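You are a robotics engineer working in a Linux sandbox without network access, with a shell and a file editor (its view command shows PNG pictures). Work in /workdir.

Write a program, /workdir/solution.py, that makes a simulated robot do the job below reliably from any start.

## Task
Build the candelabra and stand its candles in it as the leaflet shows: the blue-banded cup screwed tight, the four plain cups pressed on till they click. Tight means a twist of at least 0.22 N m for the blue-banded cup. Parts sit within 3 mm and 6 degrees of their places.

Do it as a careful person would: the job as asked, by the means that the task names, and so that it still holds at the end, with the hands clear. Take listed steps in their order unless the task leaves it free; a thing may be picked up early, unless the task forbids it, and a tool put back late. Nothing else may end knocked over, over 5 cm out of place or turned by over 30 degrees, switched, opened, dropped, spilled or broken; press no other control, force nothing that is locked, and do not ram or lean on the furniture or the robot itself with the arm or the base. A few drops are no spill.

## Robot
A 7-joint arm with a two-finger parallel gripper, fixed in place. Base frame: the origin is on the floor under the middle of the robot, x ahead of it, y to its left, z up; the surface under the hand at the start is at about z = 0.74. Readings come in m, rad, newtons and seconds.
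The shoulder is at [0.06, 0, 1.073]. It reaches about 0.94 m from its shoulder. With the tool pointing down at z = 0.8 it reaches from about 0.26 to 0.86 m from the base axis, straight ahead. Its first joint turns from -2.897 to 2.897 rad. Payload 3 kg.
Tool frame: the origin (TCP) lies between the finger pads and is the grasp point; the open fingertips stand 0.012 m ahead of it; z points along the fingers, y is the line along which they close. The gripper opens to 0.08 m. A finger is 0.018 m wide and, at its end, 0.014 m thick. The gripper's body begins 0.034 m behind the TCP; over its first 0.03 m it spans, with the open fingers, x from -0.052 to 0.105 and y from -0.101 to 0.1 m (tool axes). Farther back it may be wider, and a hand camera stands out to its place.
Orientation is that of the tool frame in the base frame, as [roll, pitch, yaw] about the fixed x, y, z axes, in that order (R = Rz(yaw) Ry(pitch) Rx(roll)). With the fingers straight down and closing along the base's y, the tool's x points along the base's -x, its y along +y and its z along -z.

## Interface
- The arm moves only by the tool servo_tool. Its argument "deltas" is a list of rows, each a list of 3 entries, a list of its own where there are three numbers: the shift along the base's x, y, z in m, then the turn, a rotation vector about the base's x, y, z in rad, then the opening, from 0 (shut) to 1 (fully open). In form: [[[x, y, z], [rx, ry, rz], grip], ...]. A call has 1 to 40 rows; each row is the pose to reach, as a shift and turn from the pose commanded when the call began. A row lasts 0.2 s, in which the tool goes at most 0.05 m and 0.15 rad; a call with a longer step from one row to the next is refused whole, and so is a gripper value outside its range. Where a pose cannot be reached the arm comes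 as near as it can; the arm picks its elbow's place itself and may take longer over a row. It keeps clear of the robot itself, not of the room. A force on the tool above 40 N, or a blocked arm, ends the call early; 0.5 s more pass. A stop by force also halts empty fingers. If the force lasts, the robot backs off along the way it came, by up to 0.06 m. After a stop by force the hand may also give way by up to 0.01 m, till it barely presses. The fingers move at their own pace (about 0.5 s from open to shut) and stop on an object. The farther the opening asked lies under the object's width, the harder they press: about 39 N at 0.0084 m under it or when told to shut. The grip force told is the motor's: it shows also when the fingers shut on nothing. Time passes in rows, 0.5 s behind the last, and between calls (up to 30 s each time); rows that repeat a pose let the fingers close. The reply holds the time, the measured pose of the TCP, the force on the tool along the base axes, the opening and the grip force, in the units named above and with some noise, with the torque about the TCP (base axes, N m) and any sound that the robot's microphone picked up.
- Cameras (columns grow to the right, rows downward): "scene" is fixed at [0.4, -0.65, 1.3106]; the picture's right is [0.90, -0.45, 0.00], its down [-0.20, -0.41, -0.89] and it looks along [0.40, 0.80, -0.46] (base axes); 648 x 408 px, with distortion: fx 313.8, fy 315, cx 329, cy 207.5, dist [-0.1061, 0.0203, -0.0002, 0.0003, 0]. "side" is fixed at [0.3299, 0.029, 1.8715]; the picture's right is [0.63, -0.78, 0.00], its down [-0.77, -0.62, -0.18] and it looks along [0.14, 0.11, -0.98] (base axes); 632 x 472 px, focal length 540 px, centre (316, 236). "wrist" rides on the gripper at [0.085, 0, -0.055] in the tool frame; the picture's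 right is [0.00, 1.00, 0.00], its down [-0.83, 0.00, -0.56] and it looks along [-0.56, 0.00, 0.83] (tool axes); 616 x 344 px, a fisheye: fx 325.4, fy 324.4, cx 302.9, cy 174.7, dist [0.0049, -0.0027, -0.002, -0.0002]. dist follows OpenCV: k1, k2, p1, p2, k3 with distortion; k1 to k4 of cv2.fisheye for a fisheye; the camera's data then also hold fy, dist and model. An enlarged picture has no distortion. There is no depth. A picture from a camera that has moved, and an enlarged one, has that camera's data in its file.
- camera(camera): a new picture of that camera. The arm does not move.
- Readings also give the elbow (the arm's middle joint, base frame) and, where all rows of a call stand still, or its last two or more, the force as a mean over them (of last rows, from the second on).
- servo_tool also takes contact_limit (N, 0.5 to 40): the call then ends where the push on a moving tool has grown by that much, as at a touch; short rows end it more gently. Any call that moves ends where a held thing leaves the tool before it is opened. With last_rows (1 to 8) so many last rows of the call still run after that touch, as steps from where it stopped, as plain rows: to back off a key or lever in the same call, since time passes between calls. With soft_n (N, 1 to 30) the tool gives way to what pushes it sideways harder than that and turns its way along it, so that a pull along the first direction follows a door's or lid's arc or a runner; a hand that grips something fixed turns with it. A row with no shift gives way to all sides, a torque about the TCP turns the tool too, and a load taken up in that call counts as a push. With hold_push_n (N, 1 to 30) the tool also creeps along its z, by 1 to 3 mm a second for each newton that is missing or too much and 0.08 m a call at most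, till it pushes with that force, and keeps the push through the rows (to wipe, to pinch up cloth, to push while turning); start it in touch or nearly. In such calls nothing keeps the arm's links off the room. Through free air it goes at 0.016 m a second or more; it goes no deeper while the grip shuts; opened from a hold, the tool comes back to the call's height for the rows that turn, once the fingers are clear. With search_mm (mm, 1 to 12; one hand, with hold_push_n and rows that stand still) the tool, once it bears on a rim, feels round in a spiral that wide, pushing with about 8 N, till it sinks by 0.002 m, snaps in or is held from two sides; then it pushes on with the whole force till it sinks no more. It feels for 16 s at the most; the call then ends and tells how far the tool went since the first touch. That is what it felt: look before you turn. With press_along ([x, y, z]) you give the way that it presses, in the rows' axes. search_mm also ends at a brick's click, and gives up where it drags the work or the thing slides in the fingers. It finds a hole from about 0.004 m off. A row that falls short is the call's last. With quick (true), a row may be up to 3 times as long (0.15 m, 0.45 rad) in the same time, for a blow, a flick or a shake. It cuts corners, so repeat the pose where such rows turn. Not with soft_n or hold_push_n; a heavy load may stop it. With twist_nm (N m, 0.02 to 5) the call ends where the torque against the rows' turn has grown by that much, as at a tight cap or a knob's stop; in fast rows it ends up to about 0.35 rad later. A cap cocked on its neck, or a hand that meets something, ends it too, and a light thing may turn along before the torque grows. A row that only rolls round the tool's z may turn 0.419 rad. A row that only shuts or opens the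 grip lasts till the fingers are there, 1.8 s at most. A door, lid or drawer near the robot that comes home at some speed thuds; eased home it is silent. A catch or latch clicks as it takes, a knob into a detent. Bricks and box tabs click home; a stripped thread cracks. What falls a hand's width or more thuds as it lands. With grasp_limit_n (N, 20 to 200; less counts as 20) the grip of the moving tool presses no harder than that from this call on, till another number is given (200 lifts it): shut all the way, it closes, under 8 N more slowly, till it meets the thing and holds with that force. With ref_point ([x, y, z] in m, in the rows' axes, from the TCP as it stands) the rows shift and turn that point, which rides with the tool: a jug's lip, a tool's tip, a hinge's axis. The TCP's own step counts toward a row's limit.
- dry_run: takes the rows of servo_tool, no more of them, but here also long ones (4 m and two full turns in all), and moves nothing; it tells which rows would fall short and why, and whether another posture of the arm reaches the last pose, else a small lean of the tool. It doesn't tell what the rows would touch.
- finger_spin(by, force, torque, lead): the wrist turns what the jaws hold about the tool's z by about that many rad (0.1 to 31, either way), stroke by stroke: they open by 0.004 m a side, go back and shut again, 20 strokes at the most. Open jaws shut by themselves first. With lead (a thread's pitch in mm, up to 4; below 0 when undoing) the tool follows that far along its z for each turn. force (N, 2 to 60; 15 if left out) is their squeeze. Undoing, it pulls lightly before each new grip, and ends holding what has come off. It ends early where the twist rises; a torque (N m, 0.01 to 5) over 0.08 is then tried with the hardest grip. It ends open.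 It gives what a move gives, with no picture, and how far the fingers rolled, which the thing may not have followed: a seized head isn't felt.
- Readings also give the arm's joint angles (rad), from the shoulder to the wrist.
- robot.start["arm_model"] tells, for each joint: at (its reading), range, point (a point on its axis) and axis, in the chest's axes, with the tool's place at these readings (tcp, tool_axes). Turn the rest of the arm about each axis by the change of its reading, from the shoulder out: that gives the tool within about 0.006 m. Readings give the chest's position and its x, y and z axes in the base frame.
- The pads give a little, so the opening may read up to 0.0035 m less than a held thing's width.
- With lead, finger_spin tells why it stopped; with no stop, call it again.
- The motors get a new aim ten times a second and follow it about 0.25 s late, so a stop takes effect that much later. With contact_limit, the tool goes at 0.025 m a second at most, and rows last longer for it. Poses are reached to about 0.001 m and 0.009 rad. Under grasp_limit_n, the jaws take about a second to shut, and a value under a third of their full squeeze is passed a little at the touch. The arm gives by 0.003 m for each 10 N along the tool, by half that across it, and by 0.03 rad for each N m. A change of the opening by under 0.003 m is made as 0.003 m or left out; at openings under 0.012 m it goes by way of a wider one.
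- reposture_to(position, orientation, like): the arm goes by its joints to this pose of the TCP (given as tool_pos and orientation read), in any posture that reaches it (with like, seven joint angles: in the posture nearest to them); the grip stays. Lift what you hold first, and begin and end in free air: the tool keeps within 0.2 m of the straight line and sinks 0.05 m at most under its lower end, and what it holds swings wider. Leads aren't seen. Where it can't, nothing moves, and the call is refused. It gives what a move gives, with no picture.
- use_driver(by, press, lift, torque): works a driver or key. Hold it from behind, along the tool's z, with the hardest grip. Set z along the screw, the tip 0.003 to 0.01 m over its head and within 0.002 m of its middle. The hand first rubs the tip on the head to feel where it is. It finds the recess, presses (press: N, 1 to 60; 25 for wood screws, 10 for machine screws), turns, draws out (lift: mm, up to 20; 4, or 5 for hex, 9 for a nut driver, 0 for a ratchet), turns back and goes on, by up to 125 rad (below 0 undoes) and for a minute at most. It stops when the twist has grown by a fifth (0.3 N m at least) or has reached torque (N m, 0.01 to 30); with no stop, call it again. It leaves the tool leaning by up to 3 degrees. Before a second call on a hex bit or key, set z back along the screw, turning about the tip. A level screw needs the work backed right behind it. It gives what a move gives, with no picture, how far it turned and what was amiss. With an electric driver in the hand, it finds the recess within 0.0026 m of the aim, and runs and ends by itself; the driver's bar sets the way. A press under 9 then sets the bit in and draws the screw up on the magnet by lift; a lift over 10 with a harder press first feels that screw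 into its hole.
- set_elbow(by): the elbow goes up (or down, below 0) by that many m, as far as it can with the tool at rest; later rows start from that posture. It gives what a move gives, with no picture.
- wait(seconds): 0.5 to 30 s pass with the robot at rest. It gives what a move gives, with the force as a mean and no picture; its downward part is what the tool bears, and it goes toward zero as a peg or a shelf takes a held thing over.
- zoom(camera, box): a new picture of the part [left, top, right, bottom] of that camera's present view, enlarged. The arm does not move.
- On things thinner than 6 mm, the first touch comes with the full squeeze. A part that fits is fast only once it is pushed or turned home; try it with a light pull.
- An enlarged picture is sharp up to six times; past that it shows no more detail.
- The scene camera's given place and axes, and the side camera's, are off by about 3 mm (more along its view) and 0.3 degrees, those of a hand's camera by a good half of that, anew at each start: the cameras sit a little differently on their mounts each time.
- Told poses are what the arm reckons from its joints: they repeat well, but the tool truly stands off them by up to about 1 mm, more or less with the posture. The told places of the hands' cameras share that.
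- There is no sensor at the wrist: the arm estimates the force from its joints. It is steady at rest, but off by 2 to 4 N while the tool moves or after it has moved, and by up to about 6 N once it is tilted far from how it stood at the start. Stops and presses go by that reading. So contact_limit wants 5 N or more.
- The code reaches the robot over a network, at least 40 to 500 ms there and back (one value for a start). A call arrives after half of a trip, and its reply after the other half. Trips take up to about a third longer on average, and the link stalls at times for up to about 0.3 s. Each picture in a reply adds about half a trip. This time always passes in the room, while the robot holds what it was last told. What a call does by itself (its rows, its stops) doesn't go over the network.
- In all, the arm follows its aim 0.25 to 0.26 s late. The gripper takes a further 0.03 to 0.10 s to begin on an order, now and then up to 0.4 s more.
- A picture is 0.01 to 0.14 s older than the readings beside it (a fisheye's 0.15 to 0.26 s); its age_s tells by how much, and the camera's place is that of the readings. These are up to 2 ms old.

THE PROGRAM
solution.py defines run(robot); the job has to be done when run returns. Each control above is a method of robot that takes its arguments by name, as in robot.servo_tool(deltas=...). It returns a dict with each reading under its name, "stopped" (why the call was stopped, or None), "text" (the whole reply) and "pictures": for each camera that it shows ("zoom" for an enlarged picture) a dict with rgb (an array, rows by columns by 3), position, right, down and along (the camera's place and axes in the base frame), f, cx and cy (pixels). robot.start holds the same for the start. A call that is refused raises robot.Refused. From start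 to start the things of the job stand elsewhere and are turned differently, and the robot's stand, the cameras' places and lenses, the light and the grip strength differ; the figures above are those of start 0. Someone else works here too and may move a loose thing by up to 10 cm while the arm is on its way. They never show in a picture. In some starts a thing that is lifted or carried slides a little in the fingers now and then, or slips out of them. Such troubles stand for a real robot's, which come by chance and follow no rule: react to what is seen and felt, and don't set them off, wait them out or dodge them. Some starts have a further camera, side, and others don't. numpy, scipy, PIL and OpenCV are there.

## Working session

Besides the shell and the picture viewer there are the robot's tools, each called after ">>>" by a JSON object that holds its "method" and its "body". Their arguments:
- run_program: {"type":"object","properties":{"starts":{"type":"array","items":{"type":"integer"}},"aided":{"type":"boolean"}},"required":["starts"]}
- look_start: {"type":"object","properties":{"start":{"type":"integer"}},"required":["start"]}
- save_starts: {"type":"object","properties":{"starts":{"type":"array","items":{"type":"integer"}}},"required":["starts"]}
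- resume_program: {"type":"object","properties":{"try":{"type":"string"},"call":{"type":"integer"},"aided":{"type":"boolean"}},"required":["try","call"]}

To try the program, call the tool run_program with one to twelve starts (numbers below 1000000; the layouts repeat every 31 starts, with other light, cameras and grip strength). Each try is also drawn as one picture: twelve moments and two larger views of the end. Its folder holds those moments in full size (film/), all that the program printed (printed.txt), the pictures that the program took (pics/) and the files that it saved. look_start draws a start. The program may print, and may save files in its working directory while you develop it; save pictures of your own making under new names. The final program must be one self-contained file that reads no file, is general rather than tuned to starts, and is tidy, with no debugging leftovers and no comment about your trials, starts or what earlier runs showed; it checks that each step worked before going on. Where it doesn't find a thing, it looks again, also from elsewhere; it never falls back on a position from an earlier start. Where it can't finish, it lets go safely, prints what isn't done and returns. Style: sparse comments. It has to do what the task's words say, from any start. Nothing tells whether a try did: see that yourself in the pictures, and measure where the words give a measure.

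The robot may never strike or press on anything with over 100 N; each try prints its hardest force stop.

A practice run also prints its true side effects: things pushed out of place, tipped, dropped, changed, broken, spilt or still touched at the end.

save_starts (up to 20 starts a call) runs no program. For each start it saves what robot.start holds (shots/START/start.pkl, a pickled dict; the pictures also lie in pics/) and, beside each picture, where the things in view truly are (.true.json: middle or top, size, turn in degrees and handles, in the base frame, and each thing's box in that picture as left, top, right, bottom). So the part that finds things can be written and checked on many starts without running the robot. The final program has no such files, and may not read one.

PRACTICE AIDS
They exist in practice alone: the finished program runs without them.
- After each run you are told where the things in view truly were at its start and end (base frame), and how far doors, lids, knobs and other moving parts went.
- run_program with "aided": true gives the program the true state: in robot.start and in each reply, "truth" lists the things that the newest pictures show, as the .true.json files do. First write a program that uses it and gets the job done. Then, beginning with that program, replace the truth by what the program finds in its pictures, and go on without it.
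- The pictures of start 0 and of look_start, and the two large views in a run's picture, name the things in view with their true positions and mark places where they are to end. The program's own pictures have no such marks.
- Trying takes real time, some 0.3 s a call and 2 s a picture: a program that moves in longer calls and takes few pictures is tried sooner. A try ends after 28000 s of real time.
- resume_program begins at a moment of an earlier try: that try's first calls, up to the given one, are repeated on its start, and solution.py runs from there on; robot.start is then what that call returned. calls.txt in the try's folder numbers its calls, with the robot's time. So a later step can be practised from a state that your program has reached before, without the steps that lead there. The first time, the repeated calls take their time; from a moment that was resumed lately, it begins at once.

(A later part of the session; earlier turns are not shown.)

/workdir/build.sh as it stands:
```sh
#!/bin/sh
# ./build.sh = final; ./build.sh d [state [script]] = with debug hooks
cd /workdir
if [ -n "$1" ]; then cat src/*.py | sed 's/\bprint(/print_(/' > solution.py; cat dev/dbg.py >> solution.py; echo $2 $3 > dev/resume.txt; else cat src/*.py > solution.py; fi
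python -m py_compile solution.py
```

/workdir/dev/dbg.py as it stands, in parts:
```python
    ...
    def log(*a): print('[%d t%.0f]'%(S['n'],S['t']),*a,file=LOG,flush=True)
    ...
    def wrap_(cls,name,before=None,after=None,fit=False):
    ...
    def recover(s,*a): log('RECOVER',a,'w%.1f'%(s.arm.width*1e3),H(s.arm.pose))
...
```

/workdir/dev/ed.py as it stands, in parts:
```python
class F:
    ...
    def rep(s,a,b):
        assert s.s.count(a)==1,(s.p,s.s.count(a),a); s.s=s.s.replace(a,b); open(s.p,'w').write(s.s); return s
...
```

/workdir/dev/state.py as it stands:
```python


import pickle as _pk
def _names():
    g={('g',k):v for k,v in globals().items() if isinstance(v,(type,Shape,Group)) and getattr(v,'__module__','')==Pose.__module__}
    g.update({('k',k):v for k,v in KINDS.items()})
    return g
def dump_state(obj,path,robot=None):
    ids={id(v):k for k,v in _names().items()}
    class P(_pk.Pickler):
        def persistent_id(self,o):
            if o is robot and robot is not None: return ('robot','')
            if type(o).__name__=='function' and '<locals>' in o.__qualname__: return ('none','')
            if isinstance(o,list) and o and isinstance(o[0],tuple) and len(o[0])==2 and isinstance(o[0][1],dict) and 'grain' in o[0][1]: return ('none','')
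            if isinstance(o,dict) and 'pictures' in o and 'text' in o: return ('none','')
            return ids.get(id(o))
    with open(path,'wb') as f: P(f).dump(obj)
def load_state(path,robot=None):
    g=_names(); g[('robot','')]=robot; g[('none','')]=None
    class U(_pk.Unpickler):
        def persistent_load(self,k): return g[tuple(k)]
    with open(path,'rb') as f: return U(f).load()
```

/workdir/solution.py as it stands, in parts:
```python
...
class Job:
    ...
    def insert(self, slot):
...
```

```bash
cd /workdir && cat src/h_survey.py src/c_parts.py; cat dev/dbg.py
```

```text
def looseness(part, rise=MM):
    """How a part at rest may differ from its pose."""
    if part.lying:
        return freedom(np.eye(3) * 5 * MM, unit([np.cross(UP, part.pose.axis), UP]) * 8 * DEG)
    turns = [UP * 8 * DEG] if part.kind.model is BRANCH else np.eye(3)[:2] * DEG
    return freedom(np.diag([5 * MM, 5 * MM, rise]), turns)


def has_colour(view, part, tone):
    """Whether what the view shows inside the part's outline is of its kind's colours."""
    u, v = view.project(part.surface)
    inside, mask = view.inside(u, v), np.zeros(view.rgb.shape[:2], bool)
    mask[v[inside].astype(int), u[inside].astype(int)] = True
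    gap = 1.5 * MM / view.pixel(part.centre)
    tones = view.tones[~grown(~grown(mask, gap), 1.4 * gap)] - tone
    if not len(tones):
        return False
    brass, blue = (tones[:, 1] - 0.9 * tones[:, 0] > 0.2).mean(), (tones[:, 1] < -0.08).mean()
    red, yellow, _ = np.median(tones, axis=0)
    return dict(brass=brass > (0.45 if part.kind.model is BRANCH else 0.8) and blue < 0.08,
                banded=brass > 0.2 and blue > 0.15,
                china=brass < 0.12 and blue > 0.04 and abs(red) < 0.08 and np.percentile(tones[:, 2], 90) > -0.4,
                blue=red < -0.09 and yellow < -0.15,
                cream=brass < 0.1 and 0.03 < yellow < 0.2 and red < 0.15)[part.kind.colour]


class Room:
    """What is on the table: loose parts, parts already built in, and a height map of all else."""
    SAFE = 0.42

    def __init__(self, arm, camera):
        self.arm, self.camera = arm, camera
        self.loose, self.built, self.strangers = [], [], []
        self.table = self.plan = self.fixed = self.wood = self.top = None
        self.sector = np.array([-63, 117]) * DEG
        self.surveys = 0

    def relief(self, *without, extra=()):
        return Relief(self, [part.surface for part in self.loose + self.built if part not in without] + list(extra))

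    def hover(self, poses):
        """Goes, high over everything, to the first of the poses that is well in reach."""
        q, slack = self.arm.chain.solve(poses)
        for index in np.argsort(-np.minimum(slack, 0.2), kind="stable")[:3]:
            if slack[index] > 0.03 and self.arm.reposture(poses[index], q[index]):
                return True
        return False

    def sweep(self, table):
        """Pictures straight down from two arcs round the robot."""
        views, shoulder = [], self.arm.chain.shoulder
        angles = np.arange(self.sector[0], self.sector[1] + DEG, 18 * DEG) + (0, 6, -6)[self.surveys % 3] * DEG
        for reach, facings, arc in ((0.45, (90, 0, -90), angles), (0.75, (165, 195, -110), angles[:0:-1] - 9 * DEG)):
            for angle in arc:
                point = at_height(shoulder + reach * level(angle), table)
                if self.hover([self.camera.aimed(point, 0.56, angle + facing * DEG) for facing in facings]):
                    views.append(self.camera.wide())
        return views

    def zoom_on(self, point, radius):
        """An enlarged slanting picture of a place, taken from high up."""
        outward = heading(point - self.arm.chain.shoulder)
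        poses = [self.camera.aimed(point, (self.table + 0.52 - point[2]) / np.cos(slant * DEG),
                                   outward + facing * DEG, slant * DEG)
                 for slant in (28, 15) for facing in np.roll([20, 90, -50, 150, 190], -self.surveys)]
        return self.camera.close(point, radius) if self.hover(poses) else None

    def guesses(self, kind, place, lean):
        """Poses that a part with its middle near place may have."""
        on_wood = int(self.plan.at(self.wood, place))
        if lean == 0:
            yaws = np.arange(0, 90, 3) if kind.model is BRANCH else [0]
            return [Pose(at_height(place, self.table + kind.perch[on_wood] * MM), turn(UP * a * DEG)) for a in yaws]
        return [resting(kind, place, self.table + 8 * MM * on_wood, lean * DEG, toward * DEG)
                for toward in range(0, 360, 15 if lean < 180 else 360)]

    def recognise(self, view, place, kinds):
        """The part of one of these kinds that the view shows at place, if any."""
        best, merit = None, 0.0
        for kind in kinds:
            for lean in kind.rests + (76, 100, 55, 115) * (kind.model in (CUP, BLUE_CUP)):
                if merit > 0.17 and lean not in kind.rests or merit > 0 and lean and kind.model in (BALL, CANDLE):
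                    continue
                spread = 0.045 if kind.model is CANDLE and lean else 0.018
                for start in scan(view, kind.model, self.guesses(kind, place, lean), spread):
                    match = refine([view], kind.model, start, looseness(Part(kind, start), 3 * MM))
                    if match.score - kind.least > merit and has_colour(view, Part(kind, match.pose), self.plan.tone):
                        best, merit = Part(kind, match.pose), match.score - kind.least
        if best:
            ray = best.centre - view.eye
            sunk = self.table - best.surface[:, 2].min()
            best.pose = best.pose.shifted(ray / ray[2] * max(sunk, 0))
        return best

    def identify(self, place, kinds):
        size = max(max(kind.model.radius, kind.model.height * 0.6) for kind in kinds)
        view = self.zoom_on(at_height(place, self.table + min(size * 0.6, 0.05)), size + 20 * MM)
        return view and self.recognise(view, place, kinds)

    def add(self, part):
        """Takes a part into the stock, unless it is known already."""
        new = bool(part) and all(apart(part.centre, other.centre) > 12 * MM for other in self.loose + self.built)
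        self.loose += [part] * new
        return new

    def find_again(self, lost):
        """Looks for a part below where it fell."""
        self.arm.rise_to(self.table + self.SAFE)
        return self.add(self.identify(at_height(lost.centre, 0), [lost.kind]))

    def footprint(self, part, margin):
        mask = np.zeros(self.fixed.shape, bool)
        mask[self.plan.cells(part.surface)] = True
        return grown(ndimage.binary_fill_holes(mask), margin / Plan.CELL)

    def candidates(self, place, radius, brass):
        """The kinds of part that a patch of that size and colour can be."""
        ring = np.array([[level((a + 90 * k) * DEG) for k in range(4)] for a in range(0, 90, 2)])
        share = self.plan.at(brass, place + ring * radius * 0.7).mean()
        if radius > 40 * MM:
            return [KINDS["foot"]] if share > 0.3 else []
        spokes = self.plan.at(grown(self.fixed > 10 * MM, 3), place + np.multiply.outer([0.035, 0.055, 0.075], ring))
        sizes = {"stem": (15, 40), "pan": (18, 40), "ball": (11, 26), "plain cup": (7, 26), "blue-banded cup": (9, 26),
                 "collar": (7, 26), "blue candle": (0, 18), "cream candle": (0, 18)}
        if spokes.mean((0, 2)).max() > 0.9:
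            sizes = {"branch": (9, 40), **sizes}
        shares = dict(brass=(0.2, 1), banded=(0, 0.95))
        return [KINDS[name] for name, (low, high) in sizes.items() if low * MM <= radius <= high * MM
                and np.clip(share, *shares.get(KINDS[name].colour, (0, 0.4))) == share]

    def survey(self, thorough=False):
        """Looks over the whole table and takes stock."""
        guess = self.table or self.arm.robot.start["tool_pos"][2] - 0.295
        self.arm.rise_to(guess + self.SAFE)
        self.arm.fingers(Arm.OPEN)
        self.chart(self.sweep(guess), guess)
        self.take_stock(thorough)
        self.surveys += 1

    def chart(self, views, guess):
        self.plan = plan = Plan(views, self.arm.chain.shoulder)
        self.table = self.table or plan.table_level(guess, views)
        self.fixed, self.wood = plan.heights(self.table), plan.boards(self.table + 8 * MM)
        self.top = plan.table_top(self.table)

    def take_stock(self, thorough):
        plan, earlier, self.loose = self.plan, self.loose, []
        brass = plan.share("brass", self.table + 16 * MM)
        things = (self.fixed > 10 * MM) | (brass > 0.7)
        broad = grown(~grown(~things, 11), 16) & ~grown(~grown(brass < 0.3, 2), 3)
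        things &= (~broad | (brass > 0.7)) & grown(self.top, 5) & (plan.distances(self.arm.chain.shoulder) < 0.97)
        for part in self.built[:1]:
            things &= ~self.footprint(part, 7 * MM)
        while True:
            depth = ndimage.distance_transform_edt(things) * Plan.CELL
            depth *= (depth > 7 * MM) | (self.fixed > 70 * MM)
            if not depth.any():
                break
            cell = np.unravel_index((cv2.blur(depth, (3, 3)) * (depth > 0)).argmax(), depth.shape)
            place, radius = plan.place(cell), depth[cell]
            kinds = self.candidates(place, radius, brass)
            part = next((p for p in earlier if apart(p.centre, place) < 9 * MM and p not in self.loose), None)
            if not part and kinds and (thorough or all(apart(place, other) > 0.01 for other in self.strangers)):
                part = self.identify(place, kinds)
            things &= ~grown(plan.spot(cell), radius / Plan.CELL + (0 if part else 2))
            if self.add(part):
                things &= ~self.footprint(part, 7 * MM)
            else:
                self.strangers.append(place)
        self.leave_only_fixtures()

    def leave_only_fixtures(self):
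        """Takes the known parts out of the height map, and puts in the wooden holders and their pegs."""
        board = self.wood & grown(~grown(~self.wood, 18), 28)
        brass = np.max([self.plan.share("brass", self.table + h * MM) for h in (12, 16, 20)], axis=0)
        pegs = board & (brass > 0.25)
        for part in self.loose + self.built:
            self.fixed[self.footprint(part, 8 * MM)] = 0
            pegs &= ~self.footprint(part, 4 * MM)
            if part.kind.model is PAN and self.plan.at(board, part.centre):
                pegs |= self.plan.spot(self.plan.cells(part.centre))
        pale = self.wood | grown(~grown(self.fixed < 0.12, 5), 25)
        empty = (self.plan.votes("plain", self.table + 8 * MM) > 1)
        self.fixed *= large_patches((self.fixed > 0) & (pale | ~empty), 8)
        self.fixed = np.maximum(self.fixed, np.select([grown(pegs, 1), board, self.wood], [26 * MM, 8 * MM, 25 * MM]))

    def clearings(self, part, count=5):
        """The freest places of the table within easy reach, away from the candelabra."""
        reach = self.plan.distances(self.arm.chain.shoulder)
        free = self.top & (self.fixed == 0) & (self.plan.distances(self.built[0].centre) > 0.125)
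        for other in self.loose:
            if other is not part:
                free &= ~self.footprint(other, 0)
        room = ndimage.distance_transform_edt(free) * Plan.CELL * (reach > 0.3) * (reach < 0.75)
        places = []
        while len(places) < count and room.max() > 30 * MM:
            places.append(self.plan.place(np.unravel_index(room.argmax(), room.shape)))
            room *= self.plan.distances(places[-1]) > 0.06
        return places


CUP_FOOT = [(0, 10), (4.2, 10), (4.2, 1), (5.2, 0), (9.4, 0), (9.3, 3), (7.9, 6), (8.4, 11), (13.7, 17)]
CUP_MOUTH = [(14.1, 35), (15.5, 36.7), (15.5, 38), (12.5, 38), (11.3, 35), (11.3, 18), (0, 18)]

FOOT = Shape([(0, 0), (62.8, 0), (62.8, 4.5), (40, 11), (20, 20.5), (20, 26), (0, 26)], rings=(2,))
ROD = Shape([(0, 0), (3.8, 0), (3.8, 175), (4, 175.3), (4, 186.6), (3, 189), (0, 189)], rings=(5,), seen=(175.2, 190))
STEM = Shape([(4.6, 1.5), (6, 0), (17.8, 0), (17.8, 3), (18.8, 10.5), (21.5, 19.5), (26.1, 37.3), (28, 47),
              (26.5, 54), (23.6, 59.2), (18.9, 63.3), (13, 66.3), (13, 70), (6, 70), (4.6, 68.5), (4.6, 1.5)],
             rings=(2, 12, 13, 14))
COLLAR = Shape([(4.4, 1.2), (5.6, 0), (16, 0), (16, 4), (13, 7), (16, 10), (16, 14), (5.6, 14), (4.4, 12.8),
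                (4.4, 1.2)], rings=(6, 7, 8))
HUB = Shape([(4.4, 1.2), (5.6, 0), (13, 0), (13, 30), (5.6, 30), (4.4, 28.8), (4.4, 1.2)], rings=(3, 4, 5))
SEAT = Shape([(0, 14), (4, 14), (11.8, 17), (12, 20), (4, 20), (4, 32.5), (2.8, 35), (0, 35)],
             rings=(3, 6), seen=(16, 36))
BALL = Shape([(4.6, 1.6), (6.2, 0), (10, 0.6), (14, 3.7), (17.2, 9), (18.4, 16), (17.2, 23), (14, 28.3),
              (10, 31.4), (6.2, 32), (4.6, 30.3), (4.6, 1.6)], rings=(10,))
PAN = Shape([(4.6, 0), (12, 0), (27.5, 7), (27.7, 10), (20, 6.3), (4.6, 4.5), (4.6, 0)], rings=(3, 4))
CUP = Shape(CUP_FOOT + CUP_MOUTH, rings=(4, 8, 11, 12))
BLUE_CUP = Shape(CUP_FOOT + [(17.7, 18.8), (17.9, 31), (14, 31)] + CUP_MOUTH, rings=(4, 14, 15))
BARE_CANDLE = Shape([(0, 0), (10.5, 0), (10.5, 85.7), (3, 100), (0, 100)])
CANDLE = Shape(BARE_CANDLE.section / MM, seen=(22, 101))
PEG = Shape([(0, 20), (4, 20), (4, 32.5), (2.8, 35), (0, 35)], rings=(3,), seen=(25, 36))
ARM_KNOT = Shape([(0, 0), (5, 0), (5, 32), (0, 32)])
ARM_ENDS = [88 * level(k * 90 * DEG) for k in range(4)]
BRANCH = Group((HUB, (0, 0, 0)), *((SEAT, end) for end in ARM_ENDS))
BRANCH.surface = np.vstack([BRANCH.surface] + [ARM_KNOT.surface[::3] + (end * share - 15 * UP) * MM
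                                               for end in ARM_ENDS for share in np.arange(0.15, 0.9, 0.06)])
STAND = Group((FOOT, (0, 0, 0)), (ROD, (0, 0, 0)))


class Kind(NamedTuple):
    """least: the share of its outline that has to show.
    grip: where the pads take it, above its bottom, and span: its width there, in mm.
    tilts: of the hand that fits it, and rests: the leans at which it stays put, in degrees.
    perch: its bottom's height on the table and on its wooden holder, in mm."""
    name: str
    model: Shape
    colour: str
    least: float
    grip: float = 0
    span: float = 0
    tilts: tuple = (0, 12, -12, 22, -22)
    rests: tuple = (0,)
    perch: tuple = (0, 8)


KINDS = {kind.name: kind for kind in (
    Kind("foot", STAND, "brass", 0.42),
    Kind("stem", STEM, "china", 0.55, 46, 56, (-39,), (0, 78, 180)),
    Kind("collar", COLLAR, "brass", 0.6, 12, 32, (-39,), (0, 90)),
    Kind("branch", BRANCH, "brass", 0.42, 24, 26, (0,), perch=(15, 23)),
    Kind("ball", BALL, "china", 0.42, 17, 37, rests=(0, 90)),
    Kind("pan", PAN, "china", 0.65, 8.5, 55.5, rests=(0, 180), perch=(0, 20)),
    Kind("blue-banded cup", BLUE_CUP, "banded", 0.52, 25, 36, (0,), (0, 66, 90, 180)),
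    Kind("plain cup", CUP, "brass", 0.58, 24, 30, rests=(0, 87.5, 180)),
    Kind("blue candle", CANDLE, "blue", 0.7, 77, 21, rests=(0, 90), perch=(0, 6)),
    Kind("cream candle", CANDLE, "cream", 0.75, 77, 21, rests=(0, 90), perch=(0, 6)))}


class Part:
    def __init__(self, kind, pose):
        self.kind, self.pose = kind, pose

    @property
    def centre(self):
        return self.pose.along(self.kind.model.height / 2)

    @property
    def surface(self):
        return self.pose.point(self.kind.model.surface)

    @property
    def upright(self):
        return self.pose.lean < 25 * DEG

    @property
    def lying(self):
        return 25 * DEG <= self.pose.lean <= 155 * DEG

    @property
    def rest(self):
        """The nearest lean at which it stays put on the table."""
        return min(self.kind.rests, key=lambda lean: abs(lean * DEG - self.pose.lean))


def resting(kind, place, support, lean, toward):
    """The pose of a part that rests on the level support with its middle over place."""
    R = turn(UP * toward) @ turn([0, lean, 0])
    pose = Pose(place - R[:, 2] * kind.model.height / 2, R)
    return pose.shifted(UP * (support - pose.point(kind.model.surface)[:, 2].min()))


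exec(open('/workdir/dev/state.py').read())
import os,time,traceback
_run=run
def run(robot):
    global refine
    np.set_printoptions(precision=1,suppress=True,linewidth=200)
    T0=time.time(); LOG=open('log.txt','w'); S=dict(n=0,t=0,k=0,truth=[]); os.makedirs('fits',exist_ok=True)
    def log(*a): print('[%d t%.0f]'%(S['n'],S['t']),*a,file=LOG,flush=True)
    class Proxy:
        start=robot.start; Refused=robot.Refused
        def __getattr__(s,name):
            def call(**k):
                S['n']+=1
                try: r=getattr(robot,name)(**k)
                except robot.Refused as e: log('REFUSED',name,str(e)[:200]); raise
                S['t']=r.get('time',S['t']); S['truth']=r.get('truth') or S['truth']
                odd=[l for l in r['text'].split('\n') if not l.startswith(('hardest press','joints allow','time','tool_pos','orient','contact_f','torque','width','grip_f','joint a','elbow','chest','mean f','truth')) and l.strip()]
                if name not in('camera','zoom') and (r['stopped'] or odd or 'hold_push_n' in k): log('  <%s>'%name,' | '.join(odd).replace("the force on the tool changed by as much as was asked; the commanded pose now lies on the row's line, as far along as the tool got",'touch')[:260],'F',np.array(r['contact_force']),'z%.1f w%.1f'%(r['tool_pos'][2]*1e3-740,r['width']*1e3),np.array(r['joint angles']) if name=='finger_spin' or 'reach' in r['text'] or 'leant' in r['text'] else '')
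                return r
            return call
    proxy=Proxy()
    def P(p): return '(%.1f %.1f %.1f) lean %.1f@%.0f'%(*(p.p*1e3-[0,0,740]),p.lean/DEG,heading(p.axis)/DEG)
    def H(p): return '(%.1f %.1f %.1f) f%.0f t%.0f'%(*(p.p*1e3-[0,0,740]),heading(-p.R[:,0])/DEG,np.arcsin(-p.R[2,0])/DEG)
    def snap(tag,view,model,pose,score):
        k=400/max(view.rgb.shape[:2]); im=cv2.resize(np.clip(view.rgb,0,255).astype('u1'),None,fx=k,fy=k,interpolation=cv2.INTER_AREA)
        for a,b in zip(*view.project(view.outline(model,pose,1.2*MM)[0])): cv2.circle(im,(int((a+.5)*k),int((b+.5)*k)),0,(255,0,0),-1)
        cv2.putText(im,'%d %s %.2f'%(S['n'],tag,score),(3,16),0,.55,(0,0,0),3); cv2.putText(im,'%d %s %.2f'%(S['n'],tag,score),(3,16),0,.55,(0,255,0),1)
        cv2.imwrite('fits/%04d_%s.jpg'%(S['n'],tag),im[...,::-1])
    fits=[]; r0=refine
    def refine(views,model,pose,*a):
        m=r0(views,model,pose,*a); fits.append((m.score,views[0],model,m.pose)); del fits[:-12]; return m
    def wrap_(cls,name,before=None,after=None,fit=False):
        f=getattr(cls,name)
        def g(self,*a,**k):
            pre=before(self,*a) if before else None
            if fit: fits.clear()
            try: r=f(self,*a,**k)
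            except Exception as e:
                if fit and fits: b=max(fits,key=lambda x:x[0]); snap(name+'FAIL',*b[1:],b[0]); log(name,'failed; best %.2f'%b[0])
                raise
            b=None
            if fit and fits:
                b=max([x for x in fits if x[1] is fits[-1][1]],key=lambda x:x[0]); snap(name,*b[1:],b[0])
            if after: after(self,r,pre,b and b[0],*a)
            return r
        g.__name__=name; setattr(cls,name,g)
    wrap_(Hand,'sight',lambda s,part,*a:part.pose,lambda s,r,pre,sc,part,*a:log('sight',part.kind.name,'%.2f'%(sc or 0),r and P(r),r and (r.p-pre.p)*1e3),True)
    wrap_(Hand,'review',lambda s:s.hold,lambda s,r,pre,sc:log('review %.2f'%sc,'d',(s.hold.p-pre.p)*1e3,'turn',np.cross(pre.axis,s.hold.axis)/DEG,'w%.1f'%(s.arm.width*1e3)),True)
    wrap_(Job,'find_seat',lambda s,slot,*a:s.seat(slot),lambda s,r,pre,sc,slot,*a:log('seat %.2f'%sc,P(s.seat(slot)),(s.seat(slot).p-pre.p)*1e3),True)
    wrap_(Room,'find_again',None,lambda s,r,pre,sc,lost:log('find_again',r,r and P(s.loose[-1].pose)),True)
    wrap_(Job,'follow_foot',lambda s:s.foot.pose,lambda s,r,pre,sc:log('follow_foot',sc,(s.foot.pose.p-pre.p)*1e3),True)
    wrap_(Hand,'grasp',None,lambda s,r,pre,sc,part,*a:log('GRASP',part.kind.name,H(s.arm.pose),'w%.1f %.0fN'%(s.arm.width*1e3,s.arm.reply['grip_force']),'q',s.arm.q))
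    wrap_(Hand,'release',lambda s,*a:log('RELEASE',H(s.arm.pose),'part',P(s.arm.pose@s.hold),'w%.1f'%(s.arm.width*1e3),'q',s.arm.q))
    wrap_(Job,'lower',lambda s,slot:log('lower from',P(s.arm.pose@s.hand.hold)),lambda s,r,pre,sc,slot:log('lowered',r,'%.1f'%(s.above_seat(slot)*1e3),P(s.arm.pose@s.hand.hold),'F',np.array(s.arm.reply['contact_force'])))
    def surveyed(s,*a):
        from collections import Counter
        log('SURVEY table %.4f'%s.table,dict(Counter(p.kind.name for p in s.loose)),'cpu %.0f'%time.process_time())
        for p in s.loose:
            if 'cup' in p.kind.name: log('   ',p.kind.name,P(p.pose))
        im=cv2.applyColorMap((np.sqrt(np.clip(s.fixed,0,.32)/.32)*255).astype('u1'),cv2.COLORMAP_TURBO); im[(s.fixed==0)&s.top]=110
        for p in s.loose+s.built: im[s.plan.cells(p.surface)]=255
        cv2.imwrite('fits/%04d_map.png'%S['n'],im[100:500,120:520][::-1])
    wrap_(Room,'survey',None,surveyed)
    def check(s,r,pre,sc,step,*a):
        log('== done',step.__name__,*a,'table %.1f'%(s.room.table*1e3) if not a else '','real %.0f cpu %.0f'%(time.time()-T0,time.process_time())); dump_state(s,'state_%04d.pkl'%S['n'],proxy)
    wrap_(Job,'persist',None,check)
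    def recover(s,*a): log('RECOVER',a,'w%.1f'%(s.arm.width*1e3),H(s.arm.pose))
    def sunk(s,r,pre,sc,relief,goal):
        S['pred']=s.arm.q
        if not r:
            q,sl=s.arm.chain.solve([goal],s.arm.q,7); pl=s.arm.chain.solve([goal])[0]; log('TWISTED',bool(s.part),s.arm.q,q[0],pl[0],'%.2f'%sl[0],relief.arm_within(q)[:,0],relief.arm_within(pl)[:,0])
    wrap_(Hand,'can_sink',None,sunk)
    def travelled(s,r,pre,sc,goal,*a):
        ch=s.arm.chain; b=lambda q:ch.balls(q)[0,2]; q=s.arm.q[None]
        d=np.linalg.norm(b(q)-b(ch.solve([goal],S.get('pred',q[0]),7)[0]))*1e3; e=np.linalg.norm(b(q)-b(ch.solve([goal])[0]))*1e3
        if min(d,e)>15: log('hub off predicted %.0f planned %.0f'%(d,e),s.arm.q)
    wrap_(Hand,'travel',None,travelled)
    wrap_(Job,'recover',recover)
    import builtins
    def pr(*a): log('PRINT',*a); builtins.print('[%d]'%S['n'],*a)
    globals()['print_']=pr
    try:
        how=open('/workdir/dev/resume.txt').read().split()
        if how:
            job=load_state(how[0],proxy); S['n']=int(how[0][-8:-4]); job.arm.note(proxy.wait(seconds=.5)); job.arm.opening=job.arm.width
            if len(how)>1: exec(open(how[1]).read(),dict(globals(),**locals()))
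            else: resume(job)
        else: _run(proxy)
    except Exception as e:
        log(traceback.format_exc()); builtins.print('STOP',S['n'],repr(e),traceback.format_exc().split('\n')[-5:-2])
def resume(job):
    job.fast=getattr(job,"fast",set(job.placed)); n=len(job.done)+(len(job.placed)>len(job.done) and job.placed[LEAFLET[len(job.done)]] is not None); job.done=LEAFLET[:n]
    if not n: job.persist(job.make_room)
    for slot in LEAFLET[n:]: job.persist(job.fit,slot); job.done.append(slot)
```

```bash
cd /workdir && cat dev/ed.py dev/lg.sh && python - <<'E'
import sys; sys.path.insert(0,'dev')
from ed import F
F('dev/dbg.py').rep("    def recover(s,*a):", "    wrap_(Arm,'fingers',None,lambda s,r,pre,sc,o:o==0 and log('shut w%.1f'%(s.width*1e3)))\n    def recover(s,*a):")
E
./build.sh d && grep -n "shut w" solution.py
```

```text
class F:
    def __init__(s,p): s.p='/workdir/'+p; s.s=open(s.p).read()
    def rep(s,a,b):
        assert s.s.count(a)==1,(s.p,s.s.count(a),a); s.s=s.s.replace(a,b); open(s.p,'w').write(s.s); return s
    def cut(s,a,b,new):
        i=s.s.index(a); j=s.s.index(b,i); s.s=s.s[:i]+new+s.s[j:]; open(s.p,'w').write(s.s); return s
#!/bin/sh
# lg.sh RUN from to : log lines by call number
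awk -v a=${2:-0} -v b=${3:-99999} '{n=substr($1,2)+0} /^\[/ && n>=a && n<=b' /workdir/runs/$1/log.txt | sed 's/ | hardest press of base, trunk or arm so far: [0-9]* N//' | grep -v "hardest press" | grep -v '^\[[0-9]* t[0-9]*\]     ' | cut -c1-${W:-210}
1756:    wrap_(Arm,'fingers',None,lambda s,r,pre,sc,o:o==0 and log('shut w%.1f'%(s.width*1e3)))
```

>>> {"method": "run_program", "body": {"starts": [1,3,4,5], "aided": true}}

```text
start 1: the program ran to its end; ended at 1571 s after 685 calls; force stops 0; side effects: none; picture: runs/030_start1/film.png
truly, at the start (base frame, m): candelabra foot middle [0.454, 0.297, 0.834], turned -133.0 degrees; china stem middle [0.796, -0.032, 0.775], turned -27.0 degrees; brass collar middle [0.354, 0.209, 0.747], turned 113.0 degrees; four-armed branch middle [0.644, 0.055, 0.765], turned 1.0 degrees; china ball middle [0.42, 0.178, 0.756], turned -80.0 degrees; drip pan middle [0.149, 0.438, 0.765], turned -44.0 degrees; blue taper candle middle [0.723, 0.26, 0.796], turned -39.0 degrees; drip pan middle [0.212, 0.377, 0.765], turned -44.0 degrees; blue taper candle middle [0.764, 0.226, 0.796], turned -39.0 degrees; drip pan middle [0.275, 0.317, 0.765], turned -44.0 degrees; blue taper candle middle [0.805, 0.192, 0.796], turned -39.0 degrees; drip pan middle [0.234, 0.464, 0.765], turned -44.0 degrees; blue taper candle middle [0.641, 0.327, 0.796], turned -39.0 degrees; drip pan middle [0.298, 0.403, 0.765], turned -44.0 degrees; cream taper candle middle [0.682, 0.293, 0.796], turned -39.0 degrees; plain brass cup middle [0.311, 0.599, 0.754], turned -143.0 degrees
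truly, at the end (base frame, m): candelabra foot middle [0.454, 0.297, 0.834], turned -134.0 degrees; china stem middle [0.454, 0.297, 0.803], turned -20.0 degrees; brass collar middle [0.454, 0.297, 0.845], turned 118.0 degrees; four-armed branch middle [0.454, 0.298, 0.861], turned -9.0 degrees; china ball middle [0.454, 0.297, 0.898], turned -87.0 degrees; drip pan middle [0.455, 0.297, 0.919], turned -38.0 degrees; blue taper candle middle [0.368, 0.311, 0.943], turned -39.0 degrees; drip pan middle [0.368, 0.312, 0.877], turned -44.0 degrees; blue taper candle middle [0.468, 0.385, 0.943], turned -41.0 degrees; drip pan middle [0.44, 0.211, 0.877], turned -29.0 degrees; blue taper candle middle [0.541, 0.284, 0.943], turned -39.0 degrees; drip pan middle [0.542, 0.285, 0.877], turned -13.0 degrees; blue taper candle middle [0.441, 0.211, 0.943], turned -41.0 degrees; drip pan middle [0.467, 0.385, 0.877], turned -76.0 degrees; cream taper candle middle [0.454, 0.297, 0.985], turned -33.0 degrees; plain brass cup middle [0.367, 0.311, 0.895], turned -132.0 degrees

start 3: the program ran to its end; ended at 4188 s after 2059 calls; force stops 0; side effects: none; picture: runs/030_start3/film.png
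truly, at the start (base frame, m): candelabra foot middle [0.45, 0.397, 0.834], turned -30.0 degrees; china stem middle [0.829, 0.267, 0.775], turned -103.0 degrees; brass collar middle [-0.004, 0.515, 0.747], turned -138.0 degrees; four-armed branch middle [0.511, 0.167, 0.765], turned -127.0 degrees; china ball middle [0.333, 0.31, 0.756], turned 43.0 degrees; drip pan middle [0.069, 0.581, 0.765], turned -45.0 degrees; blue taper candle middle [0.689, 0.244, 0.796], turned -45.0 degrees; drip pan middle [0.131, 0.52, 0.765], turned -45.0 degrees; blue taper candle middle [0.727, 0.207, 0.796], turned -45.0 degrees; drip pan middle [0.192, 0.458, 0.765], turned -45.0 degrees; blue taper candle middle [0.764, 0.169, 0.796], turned -45.0 degrees; drip pan middle [0.155, 0.606, 0.765], turned -45.0 degrees; blue taper candle middle [0.614, 0.319, 0.796], turned -45.0 degrees; drip pan middle [0.217, 0.544, 0.765], turned -45.0 degrees; cream taper candle middle [0.652, 0.282, 0.796], turned -45.0 degrees; plain brass cup middle [0.155, 0.691, 0.762], turned 106.0 degrees
truly, at the end (base frame, m): candelabra foot middle [0.451, 0.397, 0.834], turned -31.0 degrees; china stem middle [0.451, 0.396, 0.803], turned -134.0 degrees; brass collar middle [0.451, 0.397, 0.845], turned -154.0 degrees; four-armed branch middle [0.451, 0.397, 0.861], turned -91.0 degrees; china ball middle [0.45, 0.397, 0.898], turned 141.0 degrees; drip pan middle [0.452, 0.486, 0.877], turned -69.0 degrees; blue taper candle middle [0.45, 0.309, 0.943], turned -51.0 degrees; drip pan middle [0.362, 0.399, 0.877], turned -68.0 degrees; blue taper candle middle [0.363, 0.398, 0.943], turned -51.0 degrees; drip pan middle [0.451, 0.397, 0.919], turned -46.0 degrees; blue taper candle middle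 [0.452, 0.485, 0.943], turned -39.0 degrees; drip pan middle [0.538, 0.396, 0.877], turned -71.0 degrees; blue taper candle middle [0.539, 0.396, 0.943], turned -50.0 degrees; drip pan middle [0.449, 0.309, 0.877], turned -7.0 degrees; cream taper candle middle [0.451, 0.396, 0.985], turned -47.0 degrees; plain brass cup middle [0.539, 0.396, 0.895], turned 61.0 degrees
[211] the part slipped out of the fingers
[350] ball in the middle: the ball does not go on
[488] ball in the middle: the ball does not go on
[662] ball in the middle: the ball does not go on
[815] ball in the middle: the ball does not go on
[966] ball in the middle: the ball does not go on
[1128] ball in the middle: the ball does not go on
[1276] ball in the middle: the ball does not go on
[1605] plain cup on arm 2: the part slipped out of the fingers
[1742] plain cup on arm 3: the part slipped out of the fingers
[1773] plain cup on arm 3: the part slipped out of the fingers

start 4: the program ran to its end; ended at 3076 s after 1399 calls; force stops 5, the hardest at 42 N; side effects: none; picture: runs/030_start4/film.png
truly, at the start (base frame, m): candelabra foot middle [0.577, 0.355, 0.834], turned -47.0 degrees; china stem middle [0.722, -0.09, 0.775], turned -51.0 degrees; brass collar middle [0.425, 0.313, 0.747], turned -119.0 degrees; four-armed branch middle [0.664, 0.085, 0.765], turned 144.0 degrees; china ball middle [0.494, 0.237, 0.756], turned -179.0 degrees; drip pan middle [0.211, 0.511, 0.765], turned -45.0 degrees; blue taper candle middle [0.796, 0.21, 0.796], turned -49.0 degrees; drip pan middle [0.272, 0.449, 0.765], turned -45.0 degrees; blue taper candle middle [0.83, 0.17, 0.796], turned -49.0 degrees; drip pan middle [0.334, 0.387, 0.765], turned -45.0 degrees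; blue taper candle middle [0.865, 0.13, 0.796], turned -49.0 degrees; drip pan middle [0.296, 0.535, 0.765], turned -45.0 degrees; blue taper candle middle [0.726, 0.29, 0.796], turned -49.0 degrees; drip pan middle [0.359, 0.473, 0.765], turned -45.0 degrees; cream taper candle middle [0.761, 0.25, 0.796], turned -49.0 degrees; plain brass cup middle [0.19, 0.438, 0.754], turned 8.0 degrees
truly, at the end (base frame, m): candelabra foot middle [0.579, 0.354, 0.834], turned -45.0 degrees; china stem middle [0.578, 0.354, 0.803], turned -2.0 degrees; brass collar middle [0.579, 0.354, 0.845], turned -116.0 degrees; four-armed branch middle [0.579, 0.354, 0.861], turned 169.0 degrees; china ball middle [0.578, 0.355, 0.898], turned -166.0 degrees; drip pan middle [0.562, 0.268, 0.877], turned -17.0 degrees; blue taper candle middle [0.596, 0.441, 0.943], turned -40.0 degrees; drip pan middle [0.597, 0.44, 0.877], turned -81.0 degrees; blue taper candle middle [0.492, 0.372, 0.943], turned -54.0 degrees; drip pan middle [0.493, 0.371, 0.877], turned -50.0 degrees; blue taper candle middle [0.665, 0.337, 0.943], turned -50.0 degrees; drip pan middle [0.579, 0.354, 0.919], turned -41.0 degrees; blue taper candle middle [0.561, 0.268, 0.943], turned -51.0 degrees; drip pan middle [0.666, 0.338, 0.877], turned -70.0 degrees; cream taper candle middle [0.578, 0.354, 0.985], turned -45.0 degrees; plain brass cup middle [0.562, 0.268, 0.895], turned -142.0 degrees
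[203] stem in the middle: the arm met something on its way
[300] stem in the middle: the arm met something on its way
[406] stem in the middle: the arm met something on its way
[514] stem in the middle: a pose was out of reach
[629] stem in the middle: the arm met something on its way
[732] stem in the middle: the arm met something on its way
[958] pan on arm 1: the pan does not show in the fingers as it should
[1163] plain cup on arm 2: the part slipped out of the fingers

start 5: the program ran to its end; ended at 1701 s after 841 calls; force stops 0; side effects: none; picture: runs/030_start5/film.png
truly, at the start (base frame, m): candelabra foot middle [0.69, -0.112, 0.834], turned -168.0 degrees; china stem middle [0.553, -0.53, 0.775], turned -20.0 degrees; brass collar middle [0.802, -0.166, 0.747], turned 96.0 degrees; four-armed branch middle [0.549, -0.344, 0.765], turned 111.0 degrees; china ball middle [0.518, -0.162, 0.756], turned 16.0 degrees; drip pan middle [0.591, 0.244, 0.765], turned -86.0 degrees; blue taper candle middle [0.751, -0.387, 0.796], turned -99.0 degrees; drip pan middle [0.597, 0.157, 0.765], turned -86.0 degrees; blue taper candle middle [0.742, -0.439, 0.796], turned -99.0 degrees; drip pan middle [0.603, 0.07, 0.765], turned -86.0 degrees; blue taper candle middle [0.734, -0.491, 0.796], turned -99.0 degrees; drip pan middle [0.672, 0.206, 0.765], turned -86.0 degrees; blue taper candle middle [0.768, -0.282, 0.796], turned -99.0 degrees; drip pan middle [0.678, 0.118, 0.765], turned -86.0 degrees; cream taper candle middle [0.76, -0.334, 0.796], turned -99.0 degrees; plain brass cup middle [0.59, 0.344, 0.754], turned 67.0 degrees
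truly, at the end (base frame, m): candelabra foot middle [0.69, -0.113, 0.834], turned -168.0 degrees; china stem middle [0.691, -0.113, 0.803], turned -16.0 degrees; brass collar middle [0.691, -0.112, 0.845], turned 116.0 degrees; four-armed branch middle [0.69, -0.113, 0.861], turned 124.0 degrees; china ball middle [0.69, -0.112, 0.898], turned 22.0 degrees; drip pan middle [0.741, -0.186, 0.877], turned -101.0 degrees; blue taper candle middle [0.641, -0.04, 0.943], turned -103.0 degrees; drip pan middle [0.618, -0.163, 0.877], turned -63.0 degrees; blue taper candle middle [0.618, -0.162, 0.943], turned -101.0 degrees; drip pan middle [0.691, -0.113, 0.919], turned -87.0 degrees; blue taper candle middle [0.74, -0.185, 0.943], turned -85.0 degrees; drip pan middle [0.641, -0.041, 0.877], turned -134.0 degrees; blue taper candle middle [0.763, -0.063, 0.943], turned -74.0 degrees; drip pan middle [0.764, -0.063, 0.877], turned -121.0 degrees; cream taper candle middle [0.69, -0.113, 0.985], turned -94.0 degrees; plain brass cup middle [0.641, -0.04, 0.895], turned 157.0 degrees
[372] pan on arm 4: no pan was found
[455] pan on arm 4: no pan was found
```

```bash
cd /workdir; W=250 dev/lg.sh 030_start3 205 400 | head -90
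```

```text
[207 t417] sight ball 0.84 (331.7 310.4 1.9) lean 0.5@20 [-0.6 -0.1  0.4]
[210 t426] shut w34.7
[210 t426] GRASP ball (331.4 310.3 21.4) f-30 t0 w34.7 43N q [ 0.9  0.4 -0.   2.6  0.   0.1  1.4]
[211 t428]   <servo_tool> stopped in row 8: the held thing left the tool; the commanded pose is now the measured one F [0.5 0.6 0.2] z76.3 w0.0 
[211 t428] PRINT the part slipped out of the fingers
[211 t428] RECOVER (1,) w0.0 (331.3 310.4 76.3) f-30 t0
[212 t429] RELEASE (331.2 310.3 76.3) f-30 t0 part (331.1 310.2 56.3) lean 0.3@32 w0.0 q [ 0.9  0.2 -0.   2.7  0.   0.3  1.4]
[218 t443] find_again True (322.2 323.6 20.7) lean 91.9@-122
[218 t443] == done make_room table 740.4 real 276 cpu 95
[219 t450] TWISTED False [-0.1  0.6  0.6  1.2  0.   0.8 -3.6] [-0.1  1.2  0.5  1.4 -0.3  0.1 -3.6] [-0.2  1.3  0.7  1.3 -0.7  0.2 -3.4] -1.00 [0 0 0 0 0] [0 0 0 0 0]
[223 t456] sight stem 0.88 (828.5 267.0 0.7) lean 0.1@16 [-1.2 -1.9 -0.1]
[226 t464] shut w51.7
[226 t464] GRASP stem (827.1 265.3 48.1) f-135 t-39 w51.7 43N q [-0.2  1.3  0.7  1.3 -0.7  0.2 -3.4]
[229 t472] review 0.94 d [ 0.3 -0.2  0.1] turn [0.1 0.1 0.1] w51.6
[230 t472] seat 1.00 (449.7 396.8 28.4) lean 0.0@0 [-0.7 -1.3  0. ]
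[231 t476] lower from (449.0 396.8 195.3) lean 0.0@-47
[234 t489] lowered True 24.5 (449.6 396.7 52.9) lean 0.0@-30 F [ 1.2  0.2 -1.1]
[234 t489] RELEASE (447.9 395.9 101.2) f-165 t-39 part (449.6 396.7 52.9) lean 0.0@-30 w51.6 q [ 0.2  0.4  0.6  2.3 -1.9  0.5 -0.9]
[237 t497] TWISTED False [-0.   0.5  0.9  1.8 -0.3  1.2 -2.5] [ 0.   0.6  0.8  1.9 -0.4  1.  -2.5] [ 0.7  0.4  0.   1.9  0.1  1.  -2.8] 1.03 [0 0 0 0 0] [0 0 0 0 0]
[242 t506] sight stem 0.69 (449.1 395.5 28.2) lean 0.7@28 [-0.6 -1.3 -0.2]
[242 t506] == done fit stem in the middle  real 302 cpu 99
[245 t518] sight collar 0.98 (-3.3 515.7 0.1) lean 0.5@-127 [ 0.9 -0.6 -0.5]
[248 t526] shut w31.0
[248 t526] GRASP collar (-1.1 515.6 17.3) f-0 t-39 w31.0 43N q [1.3 0.6 0.2 2.2 1.  0.7 0.6]
[251 t534] review 0.98 d [ 0.1 -0.   0.3] turn [ 0.1 -0.   0.1] w31.0
[252 t534] seat 0.99 (450.9 396.9 98.4) lean 0.0@0 [1.2 0.  0. ]
[253 t538] lower from (450.8 397.3 195.6) lean 0.8@-152
[256 t548] lowered True -0.6 (450.5 397.0 97.8) lean 0.7@-143 F [-2.  -1.3  4.9]
[256 t548] RELEASE (452.6 396.4 115.3) f-14 t-39 part (450.5 397.0 97.8) lean 0.7@-143 w31.0 q [ 0.8  0.6 -0.2  1.8  0.6  1.3  0.5]
[261 t558] sight collar 0.81 (450.8 397.0 97.9) lean 0.2@-164 [-0.1  0.1 -0.5]
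[261 t558] == done fit collar in the middle  real 323 cpu 103
[264 t565] sight branch 0.74 (512.1 167.7 15.1) lean 0.0@0 [ 0.3 -0.8 -0.3]
[267 t573] shut w25.8
[267 t573] GRASP branch (512.4 167.7 42.3) f8 t-0 w25.8 43N q [ 0.7  0.4 -0.3  2.4  0.4  0.3 -0.1]
[270 t580] review 0.68 d [ 0.1 -0.   0. ] turn [0.  0.1 0. ] w25.8
[271 t580] seat 0.98 (450.7 397.5 112.4) lean 0.0@0 [-0.2  0.6  0. ]
[272 t583] lower from (451.1 397.8 195.6) lean 0.0@157
[275 t592] lowered True 19.2 (450.5 398.1 131.6) lean 0.0@145 F [-0.3  0.4 -2.4]
[275 t592] RELEASE (450.5 398.2 158.6) f46 t0 part (450.5 398.1 131.6) lean 0.0@145 w25.8 q [ 1.1  0.3 -0.3  2.2  0.1  0.7 -0.1]
[279 t599] sight branch 0.55 (450.7 398.6 111.7) lean 0.1@2 [ 0.1  1.2 -0.8]
[279 t599] == done fit branch in the middle  real 343 cpu 106
[282 t609] sight ball 0.73 (316.1 323.8 21.7) lean 95.3@-115 [-6.   0.2  1.1]
[285 t618] shut w36.2
[285 t618] GRASP ball (309.3 309.3 23.5) f65 t-12 w36.2 43N q [ 1.1  0.4 -0.2  2.6  0.1  0.4 -0.3]
[289 t626] review 0.66 d [-0.2 -0.1  2.1] turn [-0.1  0.5  0.4] w36.2
[291 t631] RELEASE (524.6 152.8 24.2) f60 t-17 part (532.5 166.3 19.4) lean 90.0@-120 w36.2 q [ 0.8  0.6 -0.4  2.2  0.1  0.6 -0.7]
[296 t647] sight ball 0.73 (533.1 163.8 19.2) lean 92.6@-126 [ 0.6 -2.6  0.3]
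[299 t659] shut w36.0
[299 t659] GRASP ball (522.8 148.9 20.7) f54 t30 w36.0 43N q [ 0.3  0.5  0.1  2.3  2.   0.3 -2.5]
[303 t672] review 0.72 d [0.3 0.1 0.3] turn [-0.   0.7 -0.1] w36.0
[305 t677] RELEASE (526.8 151.6 30.5) f-20 t-62 part (524.2 152.6 12.2) lean 0.0@-18 w36.0 q [ 0.2  0.9 -0.1  1.6  0.5  1.7  0.3]
[310 t689] sight ball 0.61 (512.3 159.5 0.4) lean 0.1@110 [-11.9   6.9  -0.1]
[313 t697] shut w36.3
[313 t697] GRASP ball (512.2 159.4 19.9) f-15 t-0 w36.3 43N q [ 0.4  0.5 -0.1  2.4  0.1  0.3  0.5]
[316 t703] review 0.65 d [-0.2 -0.1 -2.3] turn [-0.  -2.7 -0. ] w36.3
[317 t703] seat 0.89 (450.5 397.0 142.4) lean 0.0@0 [-0.2 -0.5  0. ]
[318 t707] lower from (450.5 397.2 195.3) lean 0.0@-100
[319 t709]   <servo_tool> stopped in row 8: touch F [-0.6  0.8  0.7] z208.8 w36.3 
[319 t709] lowered False 48.7 (450.9 397.7 191.1) lean 0.0@-115 F [-0.6  0.8  0.7]
[322 t714] review 0.70 d [ 0.7  0.1 -0.2] turn [-0.   0.2 -0. ] w36.3
[323 t714] seat 0.96 (450.5 397.2 142.4) lean 0.0@0 [0.  0.2 0. ]
[324 t717] lower from (450.9 397.2 195.6) lean 0.0@156
[325 t719]   <servo_tool> stopped in row 7: touch F [ 0.3 -0.4  1.7] z208.8 w36.3 
[325 t719] lowered False 48.9 (451.2 397.5 191.4) lean 0.0@156 F [ 0.3 -0.4  1.7]
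[328 t724] review 0.72 d [ 0.3  0.  -0.1] turn [ 0. -0.  0.] w36.3
[329 t724] seat 0.91 (450.7 397.0 142.4) lean 0.0@0 [ 0.2 -0.2  0. ]
[330 t727] lower from (451.8 396.5 194.9) lean 0.0@144
[331 t729]   <servo_tool> stopped in row 6: touch F [1.  0.3 1.4] z208.9 w36.3 
[331 t729] lowered False 49.2 (451.9 396.6 191.6) lean 0.0@144 F [1.  0.3 1.4]
[334 t734] review 0.71 d [ 0.1  0.  -0. ] turn [ 0. -0.  0.] w36.3
[335 t734] seat 0.91 (450.6 396.9 142.4) lean 0.0@0 [-0.1 -0.1  0. ]
[336 t737] lower from (448.7 397.0 194.7) lean 0.6@-92
[337 t740]   <servo_tool> stopped in row 8: touch F [ 0.6 -0.6  0.8] z208.7 w36.3 
[337 t740] lowered False 49.0 (449.2 397.2 191.5) lean 0.6@-92 F [ 0.6 -0.6  0.8]
[340 t744] review 0.72 d [ 0.  0. -0.] turn [ 0.  -0.1  0. ] w36.3
[341 t744] seat 0.96 (450.2 396.9 142.4) lean 0.0@0 [-0.4 -0.   0. ]
[342 t748] lower from (450.7 398.6 196.2) lean 0.0@27
[343 t750]   <servo_tool> stopped in row 8: touch F [-0.1 -0.8  0.8] z208.7 w36.3 
[343 t750] lowered False 49.1 (450.7 398.6 191.5) lean 0.0@40 F [-0.1 -0.8  0.8]
[346 t754] review 0.72 d [-0.2 -0.  -0.1] turn [-0.1 -1.3 -0. ] w36.3
[347 t754] seat 0.91 (450.7 396.9 142.4) lean 0.0@0 [0.5 0.  0. ]
[348 t758] lower from (450.6 395.7 195.6) lean 0.0@84
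[349 t760]   <servo_tool> stopped in row 5: touch F [ 0.1 -0.2  2. ] z208.5 w36.3 
[349 t760] lowered False 49.0 (450.8 395.8 191.4) lean 0.0@84 F [ 0.1 -0.2  2. ]
[350 t762] PRINT ball in the middle: the ball does not go on
[350 t762] RECOVER (1,) w36.3 (452.3 395.1 236.7) f-11 t-4
[355 t774]   <servo_tool> stopped in row 7: touch F [-0.3 -0.4  1.5] z20.3 w36.3 
[355 t774] RELEASE (525.7 152.0 20.3) f-19 t-4 part (524.0 152.5 3.2) lean 0.0@37 w36.3 q [ 0.3  0.5 -0.   2.4  0.1  0.4  0.5]
[361 t786] follow_foot 0.5115741 [0. 0. 0.]
```

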